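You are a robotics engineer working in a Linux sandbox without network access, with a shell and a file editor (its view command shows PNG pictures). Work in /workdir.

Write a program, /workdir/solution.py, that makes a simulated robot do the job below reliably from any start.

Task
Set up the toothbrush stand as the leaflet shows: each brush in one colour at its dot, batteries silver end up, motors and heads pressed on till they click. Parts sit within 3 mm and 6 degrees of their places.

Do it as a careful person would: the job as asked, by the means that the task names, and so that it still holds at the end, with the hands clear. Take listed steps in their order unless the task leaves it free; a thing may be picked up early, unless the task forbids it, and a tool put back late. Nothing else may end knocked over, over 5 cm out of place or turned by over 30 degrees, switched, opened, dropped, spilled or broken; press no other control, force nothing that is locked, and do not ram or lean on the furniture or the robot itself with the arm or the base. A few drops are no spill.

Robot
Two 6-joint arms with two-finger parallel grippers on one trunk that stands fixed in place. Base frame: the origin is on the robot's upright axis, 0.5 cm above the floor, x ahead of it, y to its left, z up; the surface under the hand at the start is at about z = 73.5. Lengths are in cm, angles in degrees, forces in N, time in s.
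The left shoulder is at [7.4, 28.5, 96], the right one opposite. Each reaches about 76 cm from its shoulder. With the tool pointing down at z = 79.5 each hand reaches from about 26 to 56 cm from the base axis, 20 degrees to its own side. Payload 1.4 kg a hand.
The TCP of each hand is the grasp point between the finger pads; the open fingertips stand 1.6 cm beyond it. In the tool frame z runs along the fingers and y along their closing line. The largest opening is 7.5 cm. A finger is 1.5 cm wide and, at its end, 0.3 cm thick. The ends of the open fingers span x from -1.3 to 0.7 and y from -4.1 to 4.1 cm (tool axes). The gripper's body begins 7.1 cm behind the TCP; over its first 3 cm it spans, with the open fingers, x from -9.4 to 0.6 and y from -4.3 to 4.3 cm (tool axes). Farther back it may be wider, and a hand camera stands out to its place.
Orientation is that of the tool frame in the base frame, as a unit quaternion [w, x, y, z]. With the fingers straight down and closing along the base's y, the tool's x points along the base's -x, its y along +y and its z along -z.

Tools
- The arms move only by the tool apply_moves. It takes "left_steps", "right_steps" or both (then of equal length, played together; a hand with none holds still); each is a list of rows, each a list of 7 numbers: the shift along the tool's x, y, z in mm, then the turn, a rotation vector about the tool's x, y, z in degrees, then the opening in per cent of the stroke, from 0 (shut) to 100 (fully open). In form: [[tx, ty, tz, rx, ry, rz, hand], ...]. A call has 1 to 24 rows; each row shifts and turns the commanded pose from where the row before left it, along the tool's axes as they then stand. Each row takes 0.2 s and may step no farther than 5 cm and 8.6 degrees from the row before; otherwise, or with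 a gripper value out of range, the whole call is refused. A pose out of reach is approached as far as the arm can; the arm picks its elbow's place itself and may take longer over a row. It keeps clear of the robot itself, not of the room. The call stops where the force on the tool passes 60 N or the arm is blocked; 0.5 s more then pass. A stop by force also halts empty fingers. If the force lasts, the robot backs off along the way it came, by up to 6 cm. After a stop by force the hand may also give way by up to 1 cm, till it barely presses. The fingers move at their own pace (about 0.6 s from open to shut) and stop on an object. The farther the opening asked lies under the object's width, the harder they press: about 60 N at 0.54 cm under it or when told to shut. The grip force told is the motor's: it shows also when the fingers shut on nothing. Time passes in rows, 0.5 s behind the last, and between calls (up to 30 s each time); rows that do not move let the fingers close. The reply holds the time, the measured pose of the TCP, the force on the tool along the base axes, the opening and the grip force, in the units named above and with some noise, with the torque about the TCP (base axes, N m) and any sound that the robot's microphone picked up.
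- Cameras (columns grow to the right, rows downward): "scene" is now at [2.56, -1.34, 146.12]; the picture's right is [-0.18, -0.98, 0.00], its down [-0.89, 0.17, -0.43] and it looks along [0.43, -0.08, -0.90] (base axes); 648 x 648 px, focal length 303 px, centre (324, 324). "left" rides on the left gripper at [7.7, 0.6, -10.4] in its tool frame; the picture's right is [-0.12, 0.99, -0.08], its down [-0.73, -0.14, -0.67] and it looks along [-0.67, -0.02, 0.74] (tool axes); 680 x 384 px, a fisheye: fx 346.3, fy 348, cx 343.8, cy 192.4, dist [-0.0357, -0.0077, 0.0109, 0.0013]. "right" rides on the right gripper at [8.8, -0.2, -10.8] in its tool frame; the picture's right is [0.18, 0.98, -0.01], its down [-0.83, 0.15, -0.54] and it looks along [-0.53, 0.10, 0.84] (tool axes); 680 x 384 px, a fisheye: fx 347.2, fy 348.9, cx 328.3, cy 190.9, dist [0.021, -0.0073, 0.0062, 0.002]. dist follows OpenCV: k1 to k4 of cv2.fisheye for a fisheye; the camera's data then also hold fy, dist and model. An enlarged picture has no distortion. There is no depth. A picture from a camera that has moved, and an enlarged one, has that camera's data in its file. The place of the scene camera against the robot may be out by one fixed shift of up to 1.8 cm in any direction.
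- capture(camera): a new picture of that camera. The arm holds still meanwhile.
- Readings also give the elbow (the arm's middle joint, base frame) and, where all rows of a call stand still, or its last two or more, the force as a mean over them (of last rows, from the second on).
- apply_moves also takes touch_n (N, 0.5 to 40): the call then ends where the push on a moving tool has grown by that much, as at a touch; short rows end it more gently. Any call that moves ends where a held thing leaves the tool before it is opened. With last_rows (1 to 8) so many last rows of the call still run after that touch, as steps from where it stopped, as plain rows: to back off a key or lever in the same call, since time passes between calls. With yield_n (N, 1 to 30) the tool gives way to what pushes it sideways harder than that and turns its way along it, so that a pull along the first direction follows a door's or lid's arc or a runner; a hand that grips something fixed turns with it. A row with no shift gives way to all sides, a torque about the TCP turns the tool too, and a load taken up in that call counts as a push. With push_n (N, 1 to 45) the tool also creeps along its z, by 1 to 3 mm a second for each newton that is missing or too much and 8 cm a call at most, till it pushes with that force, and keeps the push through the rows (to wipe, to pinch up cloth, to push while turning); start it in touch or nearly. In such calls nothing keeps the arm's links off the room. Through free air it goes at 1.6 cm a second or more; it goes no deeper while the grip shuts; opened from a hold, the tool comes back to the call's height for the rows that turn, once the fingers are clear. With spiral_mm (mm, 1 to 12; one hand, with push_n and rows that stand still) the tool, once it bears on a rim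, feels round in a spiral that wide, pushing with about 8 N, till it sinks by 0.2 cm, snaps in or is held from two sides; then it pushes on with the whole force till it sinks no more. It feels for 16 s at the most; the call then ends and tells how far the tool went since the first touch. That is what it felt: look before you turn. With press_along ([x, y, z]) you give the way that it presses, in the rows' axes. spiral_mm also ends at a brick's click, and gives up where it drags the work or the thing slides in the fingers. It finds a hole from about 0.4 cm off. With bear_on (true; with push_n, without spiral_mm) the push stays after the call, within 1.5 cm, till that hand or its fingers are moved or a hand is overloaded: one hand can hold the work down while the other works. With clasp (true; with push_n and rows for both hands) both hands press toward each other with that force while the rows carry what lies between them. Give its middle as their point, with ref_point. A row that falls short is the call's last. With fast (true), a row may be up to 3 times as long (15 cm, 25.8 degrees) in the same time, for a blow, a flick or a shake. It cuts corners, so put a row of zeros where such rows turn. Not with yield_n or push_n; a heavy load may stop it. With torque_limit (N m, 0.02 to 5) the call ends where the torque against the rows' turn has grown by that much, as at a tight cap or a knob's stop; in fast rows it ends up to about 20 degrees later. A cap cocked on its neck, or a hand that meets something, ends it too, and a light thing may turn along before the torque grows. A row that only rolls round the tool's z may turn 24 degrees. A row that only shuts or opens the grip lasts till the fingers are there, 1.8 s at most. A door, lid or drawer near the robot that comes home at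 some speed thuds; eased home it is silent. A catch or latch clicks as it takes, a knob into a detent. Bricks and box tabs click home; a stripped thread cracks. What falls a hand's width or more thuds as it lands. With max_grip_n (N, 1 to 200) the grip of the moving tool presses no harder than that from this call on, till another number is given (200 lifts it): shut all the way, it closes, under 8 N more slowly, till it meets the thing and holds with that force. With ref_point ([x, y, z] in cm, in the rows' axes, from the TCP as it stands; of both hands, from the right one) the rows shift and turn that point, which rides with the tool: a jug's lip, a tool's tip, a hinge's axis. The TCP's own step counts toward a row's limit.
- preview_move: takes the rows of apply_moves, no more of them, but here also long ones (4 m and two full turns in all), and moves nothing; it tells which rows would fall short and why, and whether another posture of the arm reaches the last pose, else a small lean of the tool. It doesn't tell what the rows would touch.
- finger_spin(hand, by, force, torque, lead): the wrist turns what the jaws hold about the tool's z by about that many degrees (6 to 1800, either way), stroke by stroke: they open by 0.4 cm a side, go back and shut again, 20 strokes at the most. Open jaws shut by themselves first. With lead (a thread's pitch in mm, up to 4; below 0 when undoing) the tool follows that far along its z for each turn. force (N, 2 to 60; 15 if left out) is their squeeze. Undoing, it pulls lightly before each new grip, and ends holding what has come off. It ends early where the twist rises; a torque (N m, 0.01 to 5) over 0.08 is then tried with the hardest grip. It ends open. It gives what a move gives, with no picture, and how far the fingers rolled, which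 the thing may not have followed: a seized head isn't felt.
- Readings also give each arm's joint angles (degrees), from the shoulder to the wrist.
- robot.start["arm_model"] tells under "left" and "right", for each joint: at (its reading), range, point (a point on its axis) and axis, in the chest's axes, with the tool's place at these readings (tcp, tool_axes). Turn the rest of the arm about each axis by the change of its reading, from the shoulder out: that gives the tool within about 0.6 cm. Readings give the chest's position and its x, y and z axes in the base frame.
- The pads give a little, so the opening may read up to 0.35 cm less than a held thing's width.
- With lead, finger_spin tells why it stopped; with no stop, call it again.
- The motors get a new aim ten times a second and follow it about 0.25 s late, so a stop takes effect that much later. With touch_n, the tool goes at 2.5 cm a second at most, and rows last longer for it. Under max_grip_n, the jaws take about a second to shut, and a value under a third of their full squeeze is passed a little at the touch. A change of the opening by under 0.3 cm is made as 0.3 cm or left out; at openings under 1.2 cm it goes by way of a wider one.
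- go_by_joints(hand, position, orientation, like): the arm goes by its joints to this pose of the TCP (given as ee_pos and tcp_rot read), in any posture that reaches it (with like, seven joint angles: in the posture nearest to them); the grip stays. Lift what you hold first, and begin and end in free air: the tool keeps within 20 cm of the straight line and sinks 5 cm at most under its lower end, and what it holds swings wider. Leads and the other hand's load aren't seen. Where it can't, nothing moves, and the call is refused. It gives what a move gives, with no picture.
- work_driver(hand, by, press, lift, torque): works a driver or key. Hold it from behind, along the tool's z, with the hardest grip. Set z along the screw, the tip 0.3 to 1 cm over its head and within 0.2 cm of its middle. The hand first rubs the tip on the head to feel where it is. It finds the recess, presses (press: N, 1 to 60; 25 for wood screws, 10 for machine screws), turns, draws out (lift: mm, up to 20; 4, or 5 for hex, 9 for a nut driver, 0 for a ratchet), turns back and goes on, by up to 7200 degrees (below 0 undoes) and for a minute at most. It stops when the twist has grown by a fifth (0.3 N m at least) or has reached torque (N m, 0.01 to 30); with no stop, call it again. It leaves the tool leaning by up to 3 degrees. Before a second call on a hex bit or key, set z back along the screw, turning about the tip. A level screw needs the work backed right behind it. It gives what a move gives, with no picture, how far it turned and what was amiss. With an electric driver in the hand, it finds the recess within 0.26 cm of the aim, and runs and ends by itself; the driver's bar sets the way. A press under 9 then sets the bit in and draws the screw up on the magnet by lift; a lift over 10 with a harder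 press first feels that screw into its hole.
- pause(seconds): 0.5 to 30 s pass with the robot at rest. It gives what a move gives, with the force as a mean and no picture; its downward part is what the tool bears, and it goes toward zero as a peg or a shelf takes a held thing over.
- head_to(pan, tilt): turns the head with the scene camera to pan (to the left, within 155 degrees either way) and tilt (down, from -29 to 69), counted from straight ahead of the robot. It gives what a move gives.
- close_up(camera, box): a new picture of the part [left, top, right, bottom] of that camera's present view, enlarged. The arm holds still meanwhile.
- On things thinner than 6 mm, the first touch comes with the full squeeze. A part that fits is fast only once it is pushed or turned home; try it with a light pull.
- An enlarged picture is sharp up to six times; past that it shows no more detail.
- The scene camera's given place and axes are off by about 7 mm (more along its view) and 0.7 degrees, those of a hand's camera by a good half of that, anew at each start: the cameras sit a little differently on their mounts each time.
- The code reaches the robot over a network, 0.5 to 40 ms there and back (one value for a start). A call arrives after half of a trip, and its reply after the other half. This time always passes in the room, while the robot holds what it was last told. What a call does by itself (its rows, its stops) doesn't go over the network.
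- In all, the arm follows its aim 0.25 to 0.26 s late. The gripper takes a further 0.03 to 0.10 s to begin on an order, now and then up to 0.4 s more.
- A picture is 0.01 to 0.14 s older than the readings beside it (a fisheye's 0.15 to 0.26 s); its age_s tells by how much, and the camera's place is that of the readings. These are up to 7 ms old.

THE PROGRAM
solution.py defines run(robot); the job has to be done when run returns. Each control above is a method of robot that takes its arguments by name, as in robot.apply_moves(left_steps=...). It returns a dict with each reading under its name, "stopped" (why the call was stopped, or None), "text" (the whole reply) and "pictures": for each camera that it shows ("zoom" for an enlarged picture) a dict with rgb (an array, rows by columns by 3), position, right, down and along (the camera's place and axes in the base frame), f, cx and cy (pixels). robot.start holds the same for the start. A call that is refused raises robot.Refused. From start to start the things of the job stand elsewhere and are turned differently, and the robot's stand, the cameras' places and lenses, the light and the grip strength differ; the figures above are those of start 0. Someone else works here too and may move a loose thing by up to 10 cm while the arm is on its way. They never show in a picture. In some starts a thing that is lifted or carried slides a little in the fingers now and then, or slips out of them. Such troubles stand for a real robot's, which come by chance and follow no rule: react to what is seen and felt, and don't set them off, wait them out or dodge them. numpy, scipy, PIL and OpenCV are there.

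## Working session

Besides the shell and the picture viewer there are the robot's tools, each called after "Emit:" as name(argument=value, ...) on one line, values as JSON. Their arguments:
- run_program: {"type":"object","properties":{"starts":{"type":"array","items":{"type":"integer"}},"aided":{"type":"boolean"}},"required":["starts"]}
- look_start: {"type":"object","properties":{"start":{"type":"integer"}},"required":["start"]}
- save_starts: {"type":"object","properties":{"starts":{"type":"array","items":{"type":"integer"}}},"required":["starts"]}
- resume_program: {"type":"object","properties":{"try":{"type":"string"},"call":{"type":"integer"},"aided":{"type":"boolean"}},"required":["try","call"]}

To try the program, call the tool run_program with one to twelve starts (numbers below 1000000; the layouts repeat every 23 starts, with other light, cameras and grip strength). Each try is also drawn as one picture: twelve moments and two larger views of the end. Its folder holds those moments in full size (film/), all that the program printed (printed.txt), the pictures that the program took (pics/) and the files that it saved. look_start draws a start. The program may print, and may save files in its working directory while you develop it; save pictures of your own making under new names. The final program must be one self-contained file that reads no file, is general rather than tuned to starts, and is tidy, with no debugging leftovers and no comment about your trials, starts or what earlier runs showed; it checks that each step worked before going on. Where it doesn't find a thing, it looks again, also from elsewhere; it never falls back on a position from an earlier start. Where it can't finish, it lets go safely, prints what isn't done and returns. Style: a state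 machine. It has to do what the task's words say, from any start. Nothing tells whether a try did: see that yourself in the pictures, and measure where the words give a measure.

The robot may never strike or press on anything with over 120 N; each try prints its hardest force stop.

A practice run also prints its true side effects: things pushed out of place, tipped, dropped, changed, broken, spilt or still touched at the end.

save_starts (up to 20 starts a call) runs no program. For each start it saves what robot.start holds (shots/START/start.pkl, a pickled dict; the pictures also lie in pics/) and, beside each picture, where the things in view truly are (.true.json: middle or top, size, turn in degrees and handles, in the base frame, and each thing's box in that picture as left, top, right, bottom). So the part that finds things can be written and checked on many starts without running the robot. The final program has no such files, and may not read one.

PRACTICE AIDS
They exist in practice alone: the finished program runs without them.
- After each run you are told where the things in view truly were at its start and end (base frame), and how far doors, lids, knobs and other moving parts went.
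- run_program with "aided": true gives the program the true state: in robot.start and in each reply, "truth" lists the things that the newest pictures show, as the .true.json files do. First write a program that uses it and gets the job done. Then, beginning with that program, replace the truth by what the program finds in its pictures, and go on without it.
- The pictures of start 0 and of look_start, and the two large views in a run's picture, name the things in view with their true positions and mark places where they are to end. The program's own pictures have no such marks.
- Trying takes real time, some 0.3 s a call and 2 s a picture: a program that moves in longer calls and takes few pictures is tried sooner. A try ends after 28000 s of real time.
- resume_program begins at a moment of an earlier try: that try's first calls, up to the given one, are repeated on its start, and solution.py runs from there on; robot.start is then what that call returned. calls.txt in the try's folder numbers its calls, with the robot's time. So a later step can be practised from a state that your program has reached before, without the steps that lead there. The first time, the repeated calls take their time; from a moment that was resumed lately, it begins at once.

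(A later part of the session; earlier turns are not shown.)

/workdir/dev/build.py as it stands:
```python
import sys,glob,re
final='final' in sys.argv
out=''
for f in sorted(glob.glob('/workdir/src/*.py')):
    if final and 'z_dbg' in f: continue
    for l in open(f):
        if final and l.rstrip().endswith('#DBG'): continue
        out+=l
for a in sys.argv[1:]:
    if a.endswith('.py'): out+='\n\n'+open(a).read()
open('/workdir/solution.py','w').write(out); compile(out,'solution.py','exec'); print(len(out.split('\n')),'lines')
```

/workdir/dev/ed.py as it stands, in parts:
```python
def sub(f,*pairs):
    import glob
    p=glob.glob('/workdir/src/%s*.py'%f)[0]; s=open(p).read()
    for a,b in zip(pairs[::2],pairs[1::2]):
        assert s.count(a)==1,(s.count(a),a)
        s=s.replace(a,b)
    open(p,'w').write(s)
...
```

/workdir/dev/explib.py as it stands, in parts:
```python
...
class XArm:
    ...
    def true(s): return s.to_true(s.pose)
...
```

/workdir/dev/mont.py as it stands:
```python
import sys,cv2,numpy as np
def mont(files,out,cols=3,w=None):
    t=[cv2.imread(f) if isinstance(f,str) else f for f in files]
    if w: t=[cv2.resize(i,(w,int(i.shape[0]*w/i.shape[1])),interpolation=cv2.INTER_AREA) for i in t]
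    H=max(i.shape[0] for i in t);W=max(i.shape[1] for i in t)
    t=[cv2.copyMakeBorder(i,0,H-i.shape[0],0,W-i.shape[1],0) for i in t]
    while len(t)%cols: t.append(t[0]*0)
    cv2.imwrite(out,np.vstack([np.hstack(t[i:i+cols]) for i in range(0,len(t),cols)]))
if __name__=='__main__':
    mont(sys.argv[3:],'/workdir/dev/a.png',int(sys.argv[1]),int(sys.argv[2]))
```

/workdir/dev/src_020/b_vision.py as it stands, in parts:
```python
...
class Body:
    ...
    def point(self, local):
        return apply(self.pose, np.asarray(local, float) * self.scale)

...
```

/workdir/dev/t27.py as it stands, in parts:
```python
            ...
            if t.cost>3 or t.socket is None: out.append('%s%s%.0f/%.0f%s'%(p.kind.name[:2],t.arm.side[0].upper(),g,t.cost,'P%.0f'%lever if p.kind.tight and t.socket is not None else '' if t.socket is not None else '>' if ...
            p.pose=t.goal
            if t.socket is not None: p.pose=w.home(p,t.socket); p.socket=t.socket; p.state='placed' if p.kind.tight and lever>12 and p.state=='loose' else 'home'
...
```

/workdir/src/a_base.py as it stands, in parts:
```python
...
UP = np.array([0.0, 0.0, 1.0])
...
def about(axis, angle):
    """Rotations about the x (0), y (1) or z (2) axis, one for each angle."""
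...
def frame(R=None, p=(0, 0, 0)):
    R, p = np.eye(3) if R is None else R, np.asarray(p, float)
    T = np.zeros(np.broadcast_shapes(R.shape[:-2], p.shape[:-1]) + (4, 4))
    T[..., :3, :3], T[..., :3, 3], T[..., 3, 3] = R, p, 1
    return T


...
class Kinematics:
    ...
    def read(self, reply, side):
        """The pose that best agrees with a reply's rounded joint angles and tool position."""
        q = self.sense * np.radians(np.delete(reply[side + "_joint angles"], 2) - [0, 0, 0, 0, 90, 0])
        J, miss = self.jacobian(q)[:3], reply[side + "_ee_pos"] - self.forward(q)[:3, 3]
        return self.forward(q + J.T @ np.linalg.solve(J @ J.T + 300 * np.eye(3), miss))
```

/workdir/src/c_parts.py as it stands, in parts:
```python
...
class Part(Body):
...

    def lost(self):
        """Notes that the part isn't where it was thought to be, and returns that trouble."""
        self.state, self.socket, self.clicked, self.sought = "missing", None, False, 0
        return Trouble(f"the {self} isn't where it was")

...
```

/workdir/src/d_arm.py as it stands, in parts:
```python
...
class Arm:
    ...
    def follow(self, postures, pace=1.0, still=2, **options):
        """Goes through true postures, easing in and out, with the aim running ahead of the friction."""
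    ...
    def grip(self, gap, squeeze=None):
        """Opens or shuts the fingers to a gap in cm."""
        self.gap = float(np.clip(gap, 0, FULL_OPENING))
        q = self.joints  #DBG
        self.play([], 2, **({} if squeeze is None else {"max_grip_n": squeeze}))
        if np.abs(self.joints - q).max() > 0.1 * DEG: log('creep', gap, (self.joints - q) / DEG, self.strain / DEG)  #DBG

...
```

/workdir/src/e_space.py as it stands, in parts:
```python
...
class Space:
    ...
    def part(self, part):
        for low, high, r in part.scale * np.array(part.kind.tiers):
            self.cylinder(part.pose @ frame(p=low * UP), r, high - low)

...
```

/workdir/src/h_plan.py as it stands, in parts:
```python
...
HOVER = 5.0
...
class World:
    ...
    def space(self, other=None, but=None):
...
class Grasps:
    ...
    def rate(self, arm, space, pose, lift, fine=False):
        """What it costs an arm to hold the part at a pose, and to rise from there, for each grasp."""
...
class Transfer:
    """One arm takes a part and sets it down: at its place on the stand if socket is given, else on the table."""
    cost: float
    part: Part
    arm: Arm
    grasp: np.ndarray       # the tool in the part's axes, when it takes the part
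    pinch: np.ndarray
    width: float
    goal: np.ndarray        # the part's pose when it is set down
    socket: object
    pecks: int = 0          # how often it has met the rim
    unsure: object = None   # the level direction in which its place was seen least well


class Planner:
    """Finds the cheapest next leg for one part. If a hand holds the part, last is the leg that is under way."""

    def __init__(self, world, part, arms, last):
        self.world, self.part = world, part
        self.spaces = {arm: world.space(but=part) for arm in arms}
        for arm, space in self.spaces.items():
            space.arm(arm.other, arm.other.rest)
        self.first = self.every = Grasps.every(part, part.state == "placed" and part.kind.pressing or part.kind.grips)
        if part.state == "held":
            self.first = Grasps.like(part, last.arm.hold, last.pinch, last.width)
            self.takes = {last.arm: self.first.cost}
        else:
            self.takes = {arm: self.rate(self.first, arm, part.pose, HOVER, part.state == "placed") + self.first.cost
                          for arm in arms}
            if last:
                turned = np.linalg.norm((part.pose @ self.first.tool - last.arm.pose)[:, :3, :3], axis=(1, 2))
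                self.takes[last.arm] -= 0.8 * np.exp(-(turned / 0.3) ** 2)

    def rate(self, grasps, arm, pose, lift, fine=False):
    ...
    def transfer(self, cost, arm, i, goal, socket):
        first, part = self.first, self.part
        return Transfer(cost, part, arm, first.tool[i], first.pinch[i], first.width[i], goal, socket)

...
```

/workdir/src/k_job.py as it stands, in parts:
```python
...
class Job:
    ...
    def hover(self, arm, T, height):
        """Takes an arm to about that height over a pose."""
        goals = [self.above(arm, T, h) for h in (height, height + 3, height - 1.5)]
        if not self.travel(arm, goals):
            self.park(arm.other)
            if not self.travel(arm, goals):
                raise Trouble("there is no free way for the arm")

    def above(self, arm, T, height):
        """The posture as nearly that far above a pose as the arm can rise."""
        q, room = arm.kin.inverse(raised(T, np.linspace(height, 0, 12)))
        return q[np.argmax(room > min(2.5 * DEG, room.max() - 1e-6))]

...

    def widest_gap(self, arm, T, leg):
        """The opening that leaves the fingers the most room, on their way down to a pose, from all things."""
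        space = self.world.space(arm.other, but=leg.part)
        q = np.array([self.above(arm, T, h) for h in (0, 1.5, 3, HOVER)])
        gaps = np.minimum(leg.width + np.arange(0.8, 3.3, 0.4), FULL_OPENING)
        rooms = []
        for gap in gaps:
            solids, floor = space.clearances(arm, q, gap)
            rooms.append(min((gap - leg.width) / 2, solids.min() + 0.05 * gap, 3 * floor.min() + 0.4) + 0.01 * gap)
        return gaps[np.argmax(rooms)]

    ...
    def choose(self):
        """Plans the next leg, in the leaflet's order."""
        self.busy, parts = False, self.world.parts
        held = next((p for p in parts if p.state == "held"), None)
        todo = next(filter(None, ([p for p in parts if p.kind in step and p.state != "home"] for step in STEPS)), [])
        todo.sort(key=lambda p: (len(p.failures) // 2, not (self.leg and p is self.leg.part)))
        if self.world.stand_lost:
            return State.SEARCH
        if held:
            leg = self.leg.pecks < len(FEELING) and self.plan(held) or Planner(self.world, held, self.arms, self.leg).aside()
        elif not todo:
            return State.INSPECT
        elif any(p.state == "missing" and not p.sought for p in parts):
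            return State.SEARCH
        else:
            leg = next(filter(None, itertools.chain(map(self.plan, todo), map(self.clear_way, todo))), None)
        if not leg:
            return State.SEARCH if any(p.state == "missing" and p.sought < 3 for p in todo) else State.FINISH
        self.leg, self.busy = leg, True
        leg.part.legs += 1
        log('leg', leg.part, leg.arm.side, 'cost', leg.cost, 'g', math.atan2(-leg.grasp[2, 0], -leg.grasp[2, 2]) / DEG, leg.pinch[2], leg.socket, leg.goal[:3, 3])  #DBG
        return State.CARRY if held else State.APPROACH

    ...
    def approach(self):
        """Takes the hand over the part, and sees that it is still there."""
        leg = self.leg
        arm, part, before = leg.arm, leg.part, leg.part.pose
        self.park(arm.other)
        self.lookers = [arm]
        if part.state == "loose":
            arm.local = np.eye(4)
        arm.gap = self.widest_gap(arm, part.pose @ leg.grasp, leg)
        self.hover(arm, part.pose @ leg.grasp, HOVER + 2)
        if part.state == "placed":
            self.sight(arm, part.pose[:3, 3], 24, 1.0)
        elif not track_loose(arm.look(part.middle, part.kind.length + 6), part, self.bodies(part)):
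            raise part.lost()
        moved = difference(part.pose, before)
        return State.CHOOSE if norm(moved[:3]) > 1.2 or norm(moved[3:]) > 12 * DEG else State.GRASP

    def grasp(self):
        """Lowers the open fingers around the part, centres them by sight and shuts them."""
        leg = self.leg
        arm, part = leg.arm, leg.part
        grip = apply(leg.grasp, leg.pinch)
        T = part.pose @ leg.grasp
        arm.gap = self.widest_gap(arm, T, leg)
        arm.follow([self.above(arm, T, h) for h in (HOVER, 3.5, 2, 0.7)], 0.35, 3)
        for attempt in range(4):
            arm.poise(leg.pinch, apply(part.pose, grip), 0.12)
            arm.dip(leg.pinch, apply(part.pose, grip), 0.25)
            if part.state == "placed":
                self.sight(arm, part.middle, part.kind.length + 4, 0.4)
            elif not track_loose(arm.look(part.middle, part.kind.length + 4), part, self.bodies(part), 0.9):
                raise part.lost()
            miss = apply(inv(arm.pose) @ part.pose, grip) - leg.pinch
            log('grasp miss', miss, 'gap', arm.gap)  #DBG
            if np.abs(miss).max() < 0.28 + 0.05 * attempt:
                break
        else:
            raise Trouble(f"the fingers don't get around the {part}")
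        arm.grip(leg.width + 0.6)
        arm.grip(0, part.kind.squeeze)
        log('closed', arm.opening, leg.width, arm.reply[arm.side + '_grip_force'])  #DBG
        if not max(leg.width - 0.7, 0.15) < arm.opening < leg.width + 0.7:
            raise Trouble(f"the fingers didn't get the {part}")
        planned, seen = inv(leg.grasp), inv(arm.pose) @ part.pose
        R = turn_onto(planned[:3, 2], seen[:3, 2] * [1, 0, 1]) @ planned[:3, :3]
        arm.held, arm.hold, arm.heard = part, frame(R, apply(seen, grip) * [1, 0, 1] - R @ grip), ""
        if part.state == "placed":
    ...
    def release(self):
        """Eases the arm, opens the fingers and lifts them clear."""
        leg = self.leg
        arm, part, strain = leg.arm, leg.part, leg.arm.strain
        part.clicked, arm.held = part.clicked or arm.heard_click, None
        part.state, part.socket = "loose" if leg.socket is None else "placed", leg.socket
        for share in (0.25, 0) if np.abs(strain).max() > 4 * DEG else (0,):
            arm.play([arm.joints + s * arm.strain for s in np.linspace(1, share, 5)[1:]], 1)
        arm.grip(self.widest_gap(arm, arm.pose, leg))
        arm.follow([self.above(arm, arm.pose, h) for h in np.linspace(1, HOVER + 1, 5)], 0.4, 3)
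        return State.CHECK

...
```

```bash
cd /workdir && python3 dev/t27.py 15; python3 - <<'E'
import json
t=json.load(open('/workdir/shots/15/pics/000_scene.true.json'))
for x in (t if isinstance(t,list) else t.get('things',t)): print(x)
E
```

```text
15 17s moL-40/9> moL105/18>_ moL55/9> NONE:blue motorloose[58. 22.] NONE:blue headloose[ 57. -34.]
{'name': 'toothbrush stand', 'centre': [44.7, 0.4, 75.0], 'size': [27.8, 8.8, 3.9], 'yaw': -100.0, 'tilt': 0, 'foot_top_z': [73.0, 76.9], 'box': [217, 288, 399, 447]}
{'name': 'blue brush handle', 'centre': [34.4, -21.9, 76.4], 'size': [2.5, 2.5, 6.7], 'yaw': 83.0, 'tilt': 0, 'foot_top_z': [73.0, 79.7], 'box': [400, 487, 424, 514]}
{'name': 'battery', 'centre': [31.1, -6.8, 75.4], 'size': [1.3, 1.3, 4.7], 'yaw': 17.0, 'tilt': 0, 'foot_top_z': [73.0, 77.7], 'box': [295, 458, 305, 475]}
{'name': 'red brush handle', 'centre': [52.8, 42.2, 76.4], 'size': [2.5, 2.5, 6.7], 'yaw': 73.0, 'tilt': 0, 'foot_top_z': [73.0, 79.7], 'box': [92, 175, 105, 191]}
{'name': 'battery', 'centre': [62.6, -32.3, 75.4], 'size': [1.3, 1.3, 4.7], 'yaw': -143.0, 'tilt': 0, 'foot_top_z': [73.0, 77.7], 'box': [557, 357, 575, 376]}
{'name': 'green brush handle', 'centre': [62.8, 36.4, 76.4], 'size': [2.5, 2.5, 6.7], 'yaw': -117.0, 'tilt': 0, 'foot_top_z': [73.0, 79.7], 'box': [160, 151, 182, 177]}
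{'name': 'battery', 'centre': [32.6, -32.3, 75.4], 'size': [1.3, 1.3, 4.7], 'yaw': -58.0, 'tilt': 0, 'foot_top_z': [73.0, 77.7], 'box': [468, 547, 485, 562]}
{'name': 'yellow rinsing beaker', 'centre': [55.5, -0.3, 77.0], 'size': [5.3, 5.3, 8.0], 'yaw': -27.0, 'tilt': 0, 'foot_top_z': [73.0, 81.0], 'box': [330, 270, 368, 324]}
{'name': 'teal toothpaste tube', 'centre': [37.0, -37.7, 78.4], 'size': [4.3, 3.0, 10.7], 'yaw': -41.0, 'tilt': 0, 'foot_top_z': [73.0, 83.8], 'box': [514, 530, 563, 559]}
{'name': 'blue brush motor', 'centre': [58.1, 21.8, 74.3], 'size': [2.5, 2.5, 6.7], 'yaw': -162.0, 'tilt': 90, 'foot_top_z': [73.0, 75.5], 'box': [224, 208, 245, 248]}
{'name': 'blue brush head', 'centre': [57.1, -34.0, 76.7], 'size': [1.3, 1.6, 5.9], 'yaw': -90.0, 'tilt': 0, 'foot_top_z': [73.8, 79.6], 'box': [555, 390, 576, 411]}
{'name': 'red brush motor', 'centre': [46.9, 21.2, 74.3], 'size': [2.5, 2.5, 6.7], 'yaw': -148.0, 'tilt': 90, 'foot_top_z': [73.0, 75.5], 'box': [187, 263, 205, 307]}
{'name': 'red brush head', 'centre': [56.1, -26.4, 76.7], 'size': [1.3, 1.6, 5.9], 'yaw': -97.0, 'tilt': 0, 'foot_top_z': [73.8, 79.6], 'box': [503, 370, 522, 392]}
{'name': 'green brush motor', 'centre': [60.1, 29.1, 74.3], 'size': [2.5, 2.5, 6.7], 'yaw': -1.0, 'tilt': 90, 'foot_top_z': [73.0, 75.5], 'box': [201, 185, 214, 199]}
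{'name': 'green brush head', 'centre': [55.7, -29.6, 76.7], 'size': [1.3, 1.6, 5.9], 'yaw': -74.0, 'tilt': 0, 'foot_top_z': [73.8, 79.6], 'box': [522, 384, 541, 405]}
{'name': 'spares holder', 'centre': [53.4, -28.3, 74.0], 'size': [13.9, 10.2, 2.0], 'yaw': -81.0, 'tilt': 0, 'foot_top_z': [73.0, 75.1], 'box': [454, 363, 565, 461]}
```

```bash
cd /workdir && sed -e "s/^            p.pose=t.goal$/            print('   ',p,p.middle.round(),t.arm.side,round(t.cost,1),t.socket,t.goal[:3,3].round()); p.pose=t.goal/" dev/t27.py > dev/t27v.py && python3 dev/t27v.py 15
```

```text
    blue handle [ 34. -22.  76.] right 1.8 0 [46.  5. 74.]
    red handle [53. 42. 76.] left 1.6 1 [45. -1. 74.]
    green handle [63. 36. 76.] left 2.1 2 [44. -6. 74.]
    battery [31. -7. 75.] right 1.6 2 [44. -6. 79.]
    battery [ 33. -32.  75.] right 2.5 1 [45. -1. 79.]
    red motor [47. 21. 74.] left 9.4 None [46. 24. 73.]
    red motor [46. 24. 76.] left 2.3 1 [45. -1. 80.]
    green motor [60. 29. 74.] left 17.6 None [46. 21. 74.]
    green motor [46. 25. 74.] left 8.7 None [ 34. -16.  73.]
    green motor [ 34. -16.  76.] right 1.9 2 [44. -6. 80.]
    red head [ 56. -26.  77.] right 2.8 1 [45. -1. 85.]
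    green head [ 56. -30.  77.] right 1.9 2 [44. -6. 85.]
    tube [ 37. -38.  78.] right 2.2 4 [ 43. -11.  74.]
    beaker [56. -0. 77.] left 2.2 3 [47. 11. 74.]
15 18s moL-40/9> moL105/18>_ moL55/9> NONE:blue motorloose[58. 22.] NONE:blue headloose[ 57. -34.]
```

```bash
cd /workdir && cat dev/lib.py; cat src/z_dbg.py
```

```text
import pickle,json,glob,sys,time,os
for _f in sorted(glob.glob('/workdir/src/*.py')): exec(compile(open(_f).read(),_f,'exec'))
sys.path.insert(0,'/workdir/dev')
from mont import mont
DBG['file']=sys.stdout
def quiet(): DBG['file']=open('/dev/null','w')
def draw(view,bodies,others=(),z=1,col=(0,255,255),sp=5):
    im=cv2.resize(view.rgb[:,:,::-1],None,fx=z,fy=z,interpolation=cv2.INTER_CUBIC).copy()
    for b in bodies:
        o=Outline(view,b,[x for x in (*bodies,*others) if x is not b],sp)
        for u in view.project(o.P): cv2.circle(im,tuple(int(x) for x in np.round(((u+.5)*z-.5)*16)),12,col,-1,cv2.LINE_AA,4)
    return im
def records(run):
    out=[]
    with open(run+'/rec.pkl','rb') as f:
        while True:
            try: out.append(pickle.load(f))
            except EOFError: break
    fs=sorted((f for f in glob.glob(run+'/pics/*.png') if not os.path.basename(f).startswith('000_')),key=lambda f:int(os.path.basename(f).split('_')[0]))
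    es=[e for e in out[1:] if e['r'] and e['r']['pictures']]
    for e,f in zip(es,fs[len(fs)-len(es):]): e['file']=f
    return out
class End(BaseException): pass
class Replay:
    class Refused(Exception): pass
    def __init__(s,run):
        s.replay=True; s.run=run; s.L=records(run); s.i=0; s.start=s.full(s.L[0])
    def full(s,e):
        r=dict(e['r']); r['pictures']={c:dict(p,rgb=cv2.imread(e.get('file') or '%s/pics/000_%s.png'%(s.run,c))[:,:,::-1].copy()) for c,p in r['pictures'].items()}; return r
    def __getattr__(s,name):
        def call(**k):
            s.i+=1
            if s.i>=len(s.L) or s.L[s.i]['name']!=name: raise End(s.i,name)
            if s.L[s.i]['r'] is None: raise s.Refused()
            return s.full(s.L[s.i])
        return call
def truth(start):
    T={}
    for c in('scene','left','right'):
        for t in json.load(open(f'/workdir/shots/{start%23}/pics/000_{c}.true.json'))['things']:
            if 'centre' in t: T[t['name']+(str(round(t['centre'][1])) if t['name']=='battery' else '')]=t
    return T
def shape_ba(items,build,par,names,iters=3,reach=2,prior=None):
    """items: (view, body, others, info); frees each body's pose and the named parameters"""
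    for it in range(iters):
        base=build(par); pert=[build({**par,n:par[n]+1e-5}) for n in names]
        H=np.eye(len(names))*4.0; g=np.zeros(len(names)); keep=[]; res=[]
        for v,b,oth,info in items:
            b.shapes=base
            o=Outline(v,b,oth,4.0,1.3)
            if len(o.P)<10: continue
            step=4.0*v.pixel_size(b.point(b.shapes[0].middle))
            off,pw=o.match(1,reach); pk=range(len(off)),(pw**2/(1+(off/(.4*reach))**2)**1.5).argmax(1); off,pw=off[pk],pw[pk]; G=o.gradient(); P0=b.edges(v.eye,step)[0]
            cols=[]
            for s in pert:
                P1=Body(s,b.pose,b.scale).edges(v.eye,step)[0]
                cols.append(((P1-P0)[o.index]*G).sum(1)/1e-5 if P1.shape==P0.shape and np.abs(P1-P0).max()<1e-3 else None)
            if any(c is None for c in cols): continue
            A=np.array(cols).T; J=np.c_[G,np.cross(o.P-b.pose[:3,3],G)]
            w=pw/(1+(off/(0.4*reach))**2)**1.5
            Hi=np.linalg.inv((J.T*w)@J+info); C=(A.T*w)@J
            H+=(A.T*w)@A-C@Hi@C.T; g+=(A.T*w)@off-C@Hi@((J.T*w)@off)
            keep.append((b,Hi,J,w,off,A)); res.append(off[pw>.3])
        d=np.linalg.solve(H,g)
        for n,x in zip(names,d): par[n]+=x
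        for b,Hi,J,w,off,A in keep: b.pose=nudged(b.pose,Hi@((J.T*w)@(off-A@d)))
    sd=np.sqrt(np.diag(np.linalg.inv(H)))
    print(len(keep),'med res %.2f'%np.median(np.abs(np.concatenate(res))),' '.join('%s=%.3f(%.3f)'%(n,par[n],s) for n,s in zip(names,sd)))
    base=build(par)
    for v,b,_,_ in items: b.shapes=base
View.open=None
def true_parts(start):
    out=[]
    for n,t in truth(start).items():
        for k in (HANDLE,BATTERY,MOTOR,HEAD,TUBE,BEAKER):
            if k.name in t['name']:
                c='black' if k is BATTERY else t['name'].split()[0]
                out.append((k,c,np.array(t['centre']),t['yaw'],t['tilt']))
    return out
View.dark=None
_recs={}
def at(run,n):
    """the job at the picture call n, and the view of that call"""
    run=run if run.startswith('/') else glob.glob('/workdir/runs/'+run)[0]
    if run not in _recs: _recs[run]={e['n']:e for e in records(run)}
    job=restore(run+'/ck/v_%d.pkl'%n); e=_recs[run][n]
    arm=job.arms[e['k']['camera']=='right']
    pic=dict(list(e['r']['pictures'].values())[0],rgb=cv2.imread(e['file'])[:,:,::-1].copy())
    v=HandView(pic,arm); v.n=n
    if job.leg: v.focus=job.leg.part.middle
    return job,v
def show(*a): pass
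def tile(ims,cols,w):
    ims=[cv2.resize(i,(w,w*i.shape[0]//i.shape[1]),interpolation=cv2.INTER_AREA) for i in ims]; h=max(i.shape[0] for i in ims)
    ims=[np.pad(i,((0,h-i.shape[0]),(0,0),(0,0))) for i in ims]; ims+=[ims[0]*0]*(-len(ims)%cols)
    cv2.imwrite('/workdir/dev/a.png',np.vstack([np.hstack(ims[i:i+cols]) for i in range(0,len(ims),cols)]))
U=np.repeat([1,DEG],3)
def moves(run,job,side):
    """(n, aim joints, read joints, reply) for each move of an arm"""
    arm=job.arms[side=='right']; aim=arm.aim; out=[]
    for e in records(run):
        if not e['r']: continue
        if e['name']=='go_by_joints' and e['k']['hand']==side:
            w,x,y,z=e['k']['orientation']; aim=frame(Rotation.from_quat([x,y,z,w]).as_matrix(),e['k']['position'])
        elif e['name']=='apply_moves' and side+'_steps' in e['k']:
            for r in e['k'][side+'_steps']: aim=aim@frame(rot(np.radians(r[3:6])),np.array(r[:3])/10)
        else: continue
        out.append((e['n'],arm.kin.inverse(aim)[0],arm.kin.inverse(read_pose(e['r'],side))[0],e['r']))
    return out
def read_pose(reply, side):
    w, x, y, z = reply[side + "_tcp_rot"]
    return frame(Rotation.from_quat([x, y, z, w]).as_matrix(), reply[side + "_ee_pos"])
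def history(run,pat=''):
    last={}
    for e in records(run if run.startswith('/') else glob.glob('/workdir/runs/'+run)[0]):
        for t in (e['r'] or {}).get('truth') or []:
            if 'centre' not in t or pat not in t['name']: continue
            v=np.r_[t['centre'],t['tilt']/20,t['yaw']/20 if t['name'].endswith(('stand','head','tube')) else 0]
            if not any(np.abs(v-o).max()<.15 for o in last.setdefault(t['name'],[])[-(6 if t['name']=='battery' else 1):]):
                last[t['name']].append(v); print(e['n'],t['name'],t['centre'],t['yaw'],t['tilt'],t['foot_top_z'])

def true_at(run,n,name):
    run=run if run.startswith('/') else glob.glob('/workdir/runs/'+run)[0]
    if run not in _recs: _recs[run]={e['n']:e for e in records(run)}
    return [t for t in _recs[run][n]['r']['truth'] if re.search(name,t['name']) and 'centre' in t]
import re


import pickle, time
np.set_printoptions(precision=2, suppress=True, linewidth=200)
DBG = dict(n=0, file=None, t0=time.time())


def log(*a):
    if DBG['file'] is None:
        DBG['file'] = open('log.txt', 'w')
    print('[%d]' % DBG['n'], *[('%.2f' % x if isinstance(x, float) else x) for x in a], file=DBG['file'], flush=True)


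class Recorder:
    def __init__(s, robot):
        s.r, s.start, s.Refused = robot, robot.start, robot.Refused
        s.f = None if getattr(robot, '__dict__', {}).get('replay') else open('rec.pkl', 'wb')
        DBG['rec'] = s
        s.rec('start', {}, robot.start)

    def rec(s, name, k, r):
        if s.f:
            d = None if r is None else dict(r, pictures={c: {a: b for a, b in p.items() if a != 'rgb'} for c, p in r['pictures'].items()})
            pickle.dump(dict(n=DBG['n'], name=name, k=k, r=d), s.f); s.f.flush()

    def __getattr__(s, name):
        def call(**k):
            DBG['n'] += 1
            try: r = getattr(s.r, name)(**k)
            except s.Refused as e:
                log('REFUSED', name, str(e)[:200]); s.rec(name, k, None); raise
            s.rec(name, k, r)
            extra = [l for l in r['text'].split('\n') if l and not l.startswith(('left_', 'right_', 'time_s', 'chest', 'head pan')) and 'joints allow' not in l]
            if name not in ('capture', 'close_up') and (extra or r['stopped']): log('REPLY', r['stopped'], extra)
            return r
        return call


class JobPickler(pickle.Pickler):
    def persistent_id(s, o):
        if isinstance(o, Recorder): return 'robot'
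        if s.light and isinstance(o, np.ndarray) and o.dtype == np.uint8: return o.shape
        if isinstance(o, Kind): return o.name.upper()
        if isinstance(o, type) and globals().get(o.__name__) is o and o.__name__ not in ('Rotation', 'ConvexHull'): return o.__name__

    def reducer_override(s, o):
        if isinstance(o, View):
            d = dict(o.__dict__, levels={}, glimpses={}, drawn=None, paints=None, open=None, dark=None)
            return (object.__new__, (type(o),), d)
        if type(o).__name__ in globals() and globals()[type(o).__name__] is type(o):
            return (object.__new__, (type(o),), dict(o.__dict__))
        return NotImplemented


class JobUnpickler(pickle.Unpickler):
    def persistent_load(s, k):
        return np.zeros(k, np.uint8) if isinstance(k, tuple) else s.robot if k == 'robot' else globals()[k]


def checkpoint(job, last=False):
    import os
    os.makedirs('ck', exist_ok=True)
    name = 'job.pkl' if last else 'ck/ck_%d.pkl' % DBG['n']
    if last or not os.path.exists(name):
        with open(name, 'wb') as f:
            p = JobPickler(f, 4); p.light = not last; p.dump(job)


def restore(path, robot=None):
    with open(path, 'rb') as f:
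        u = JobUnpickler(f); u.robot = robot
        return u.load()


RESUME = None
STOP = None


def show(views, bodies, others):
    for view in views: show1(view, bodies, others)


def show1(view, bodies, others):
    import os
    os.makedirs('ov', exist_ok=True)
    im = view.__dict__.get('drawn')
    if im is None: im = view.rgb[:, :, ::-1].copy()
    for b in bodies:
        o = Outline(view, b, [x for x in (*bodies, *others) if x is not b], 7)
        for u in view.project(o.P): cv2.circle(im, tuple(int(x) for x in np.round(u * 16)), 18, (255, 0, 255) if len(bodies) == 1 else (0, 255, 255), -1, cv2.LINE_AA, 4)
    view.drawn = im
    cv2.imwrite('ov/%d.jpg' % view.__dict__.get('n', DBG['n']), im)


def snap(arm, picture):
    d = norm((arm.reading @ arm.mount)[:3, 3] - picture['position'])
    if d > 0.04: log('moved before picture', d)
    job = DBG.get('job')
    if job and job.world and not job.views:
        with open('ck/v_%d.pkl' % DBG['n'], 'wb') as f:
            p = JobPickler(f, 4); p.light = True; p.dump(job)


def trace(job):
    DBG['job'] = job
    t = max(a.reply['time_s'] for a in job.arms)
    log('==', job.state.name, job.leg.part if job.leg else '', 't=%.0f real=%.0f' % (t, time.time() - DBG['t0']))
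    if job.world and not job.views: checkpoint(job)
    if STOP and STOP(job): raise Halt()


class Halt(BaseException): pass


def debug_run(robot):
    import traceback
    robot = Recorder(robot)
    job = restore(RESUME, robot) if RESUME else Job(robot)
    if RESUME: DBG['n'] = int(RESUME.split('ck_')[1].split('.')[0])
    try: job.run()
    except Halt: log('HALT')
    except Exception: log(traceback.format_exc()); print(traceback.format_exc()[-400:])
```

```bash
cd /workdir && cat dev/ed.py && sed -i "s/(str(round(t\['centre'\]\[1\])) if/(str([round(c) for c in t['centre'][:2]]) if/" dev/lib.py && cat > dev/p7.py <<'E'
exec(open('/workdir/dev/ed.py').read())
sub('c_','''    def lost(self):''','''    def swung(self, angle):
        """Its pose when turned on the table, about the spot where it is held."""
        pivot = self.point(self.kind.grips[0][0] * UP)
        return frame(about(2, angle), pivot) @ frame(p=-pivot) @ self.pose

    def lost(self):''')
sub('h_','''    socket: object
''','''    socket: object
    skew: float             # how far the fingers swing a lying part round as they shut
''','''    unsure: object = None   # the level direction in which its place was seen least well
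''','''    unsure: object = None   # the level direction in which its place was seen least well

    @property
    def start(self):
        """The tool's pose when it takes the part."""
        return self.part.swung(self.skew) @ self.grasp

    @property
    def span(self):
        """The least opening that fits around the part then."""
        return (self.width + 2.5 * abs(math.sin(self.skew))) / math.cos(self.skew)
''','''        self.world, self.part = world, part
''','''        self.world, self.part, self.skew = world, part, 0.0
''','''            self.takes = {arm: self.rate(self.first, arm, part.pose, HOVER, part.state == "placed") + self.first.cost
                          for arm in arms}
''','''            for self.skew in np.radians((0,) if part.upright else (0, 20, -20, 35, -35)):
                self.takes = {arm: self.rate(self.first, arm, part.swung(self.skew), HOVER, part.state == "placed")
                              + self.first.cost for arm in arms}
                if np.isfinite(list(self.takes.values())).any():
                    break
''','''first.width[i], goal, socket)''','''first.width[i], goal, socket, self.skew)''')
sub('k_','''    def widest_gap(self, arm, T, leg):''','''    def widest_gap(self, arm, T, width):''',
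'''        space = self.world.space(arm.other, but=leg.part)
''','''        space = self.world.space(arm.other, but=self.leg.part)
''','np.minimum(leg.width + np.arange','np.minimum(width + np.arange','(gap - leg.width) / 2','(gap - width) / 2',
'''        arm.gap = self.widest_gap(arm, part.pose @ leg.grasp, leg)
        self.hover(arm, part.pose @ leg.grasp, HOVER + 2)''','''        arm.gap = self.widest_gap(arm, leg.start, leg.span)
        self.hover(arm, leg.start, HOVER + 2)''',
'''        T = part.pose @ leg.grasp
        arm.gap = self.widest_gap(arm, T, leg)
        arm.follow([self.above(arm, T, h) for''','''        arm.gap = self.widest_gap(arm, leg.start, leg.span)
        arm.follow([self.above(arm, leg.start, h) for''',
'self.widest_gap(arm, arm.pose, leg))','self.widest_gap(arm, arm.pose, leg.width))',
'arm.grip(leg.width + 0.6)','arm.grip(leg.span + 0.6)',
"leg.pinch[2], leg.socket,","leg.pinch[2], 'skew', leg.skew, leg.socket,")
E
python3 dev/p7.py && python3 dev/build.py && sed -e "s/^            p.pose=t.goal$/            print('   ',p,p.middle.round(),t.arm.side,round(t.cost,1),t.socket,t.goal[:3,3].round(),t.skew); p.pose=t.goal/" dev/t27.py > dev/t27v.py && (python3 dev/t27v.py 17 & python3 dev/t27.py 15; wait)
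```

```text
def sub(f,*pairs):
    import glob
    p=glob.glob('/workdir/src/%s*.py'%f)[0]; s=open(p).read()
    for a,b in zip(pairs[::2],pairs[1::2]):
        assert s.count(a)==1,(s.count(a),a)
        s=s.replace(a,b)
    open(p,'w').write(s)
def block(f,start,end,new):
    import glob
    p=glob.glob('/workdir/src/%s*.py'%f)[0]; s=open(p).read()
    assert s.count(start)==1,(s.count(start),start)
    a=s.index(start); b=s.index(end,a+len(start)) if end else len(s)
    open(p,'w').write(s[:a]+new+s[b:])
2739 lines
    blue handle [ 32. -54.  77.] right 1.1 0 [ 48. -18.  75.] 0.0
    red handle [35. -4. 77.] right 1.0 1 [ 47. -23.  75.] 0.0
    green handle [57.  9. 77.] right 2.4 2 [ 46. -28.  75.] 0.0
    battery [ 36. -17.  76.] right 1.5 2 [ 46. -28.  80.] 0.0
    battery [ 37. -25.  76.] right 1.6 1 [ 47. -23.  80.] 0.0
    battery [ 55. -66.  76.] right 2.6 0 [ 48. -18.  80.] 0.0
    blue motor [66.  0. 75.] left 20.2 None [36. -3. 75.] 0.3490658503988659
    blue motor [36. -7. 75.] right 9.3 None [ 36. -14.  74.] 0.0
    blue motor [ 36. -14.  77.] right 1.9 0 [ 48. -18.  81.] 0.0
    red motor [59.  0. 75.] right 18.2 None [35. -8. 75.] 0.0
    red motor [36. -5. 75.] left 8.7 None [ 36. -14.  74.] 0.0
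    red motor [ 36. -14.  77.] right 1.8 1 [ 47. -23.  81.] 0.0
    green motor [65. 12. 75.] left 8.8 None [36. -6. 74.] 0.0
    green motor [36. -6. 77.] right 1.8 2 [ 46. -28.  81.] 0.0
    blue head [ 52. -47.  78.] right 2.0 0 [ 48. -18.  86.] 0.0
    red head [ 52. -44.  78.] right 1.6 1 [ 47. -23.  86.] 0.0
    green head [ 54. -51.  78.] right 1.8 2 [ 46. -28.  86.] 0.0
    tube [ 57. -15.  79.] right 3.0 4 [ 45. -33.  75.] 0.0
    beaker [ 35. -44.  78.] right 1.1 3 [ 49. -11.  75.] 0.0
17 23s moL135/20>_ moR-40/9> moR85/18>_ moL55/9> moL-40/9>
15 24s moL-45/12> moL-40/9> moL110/17>_ moL55/9> heR30/4P7
```

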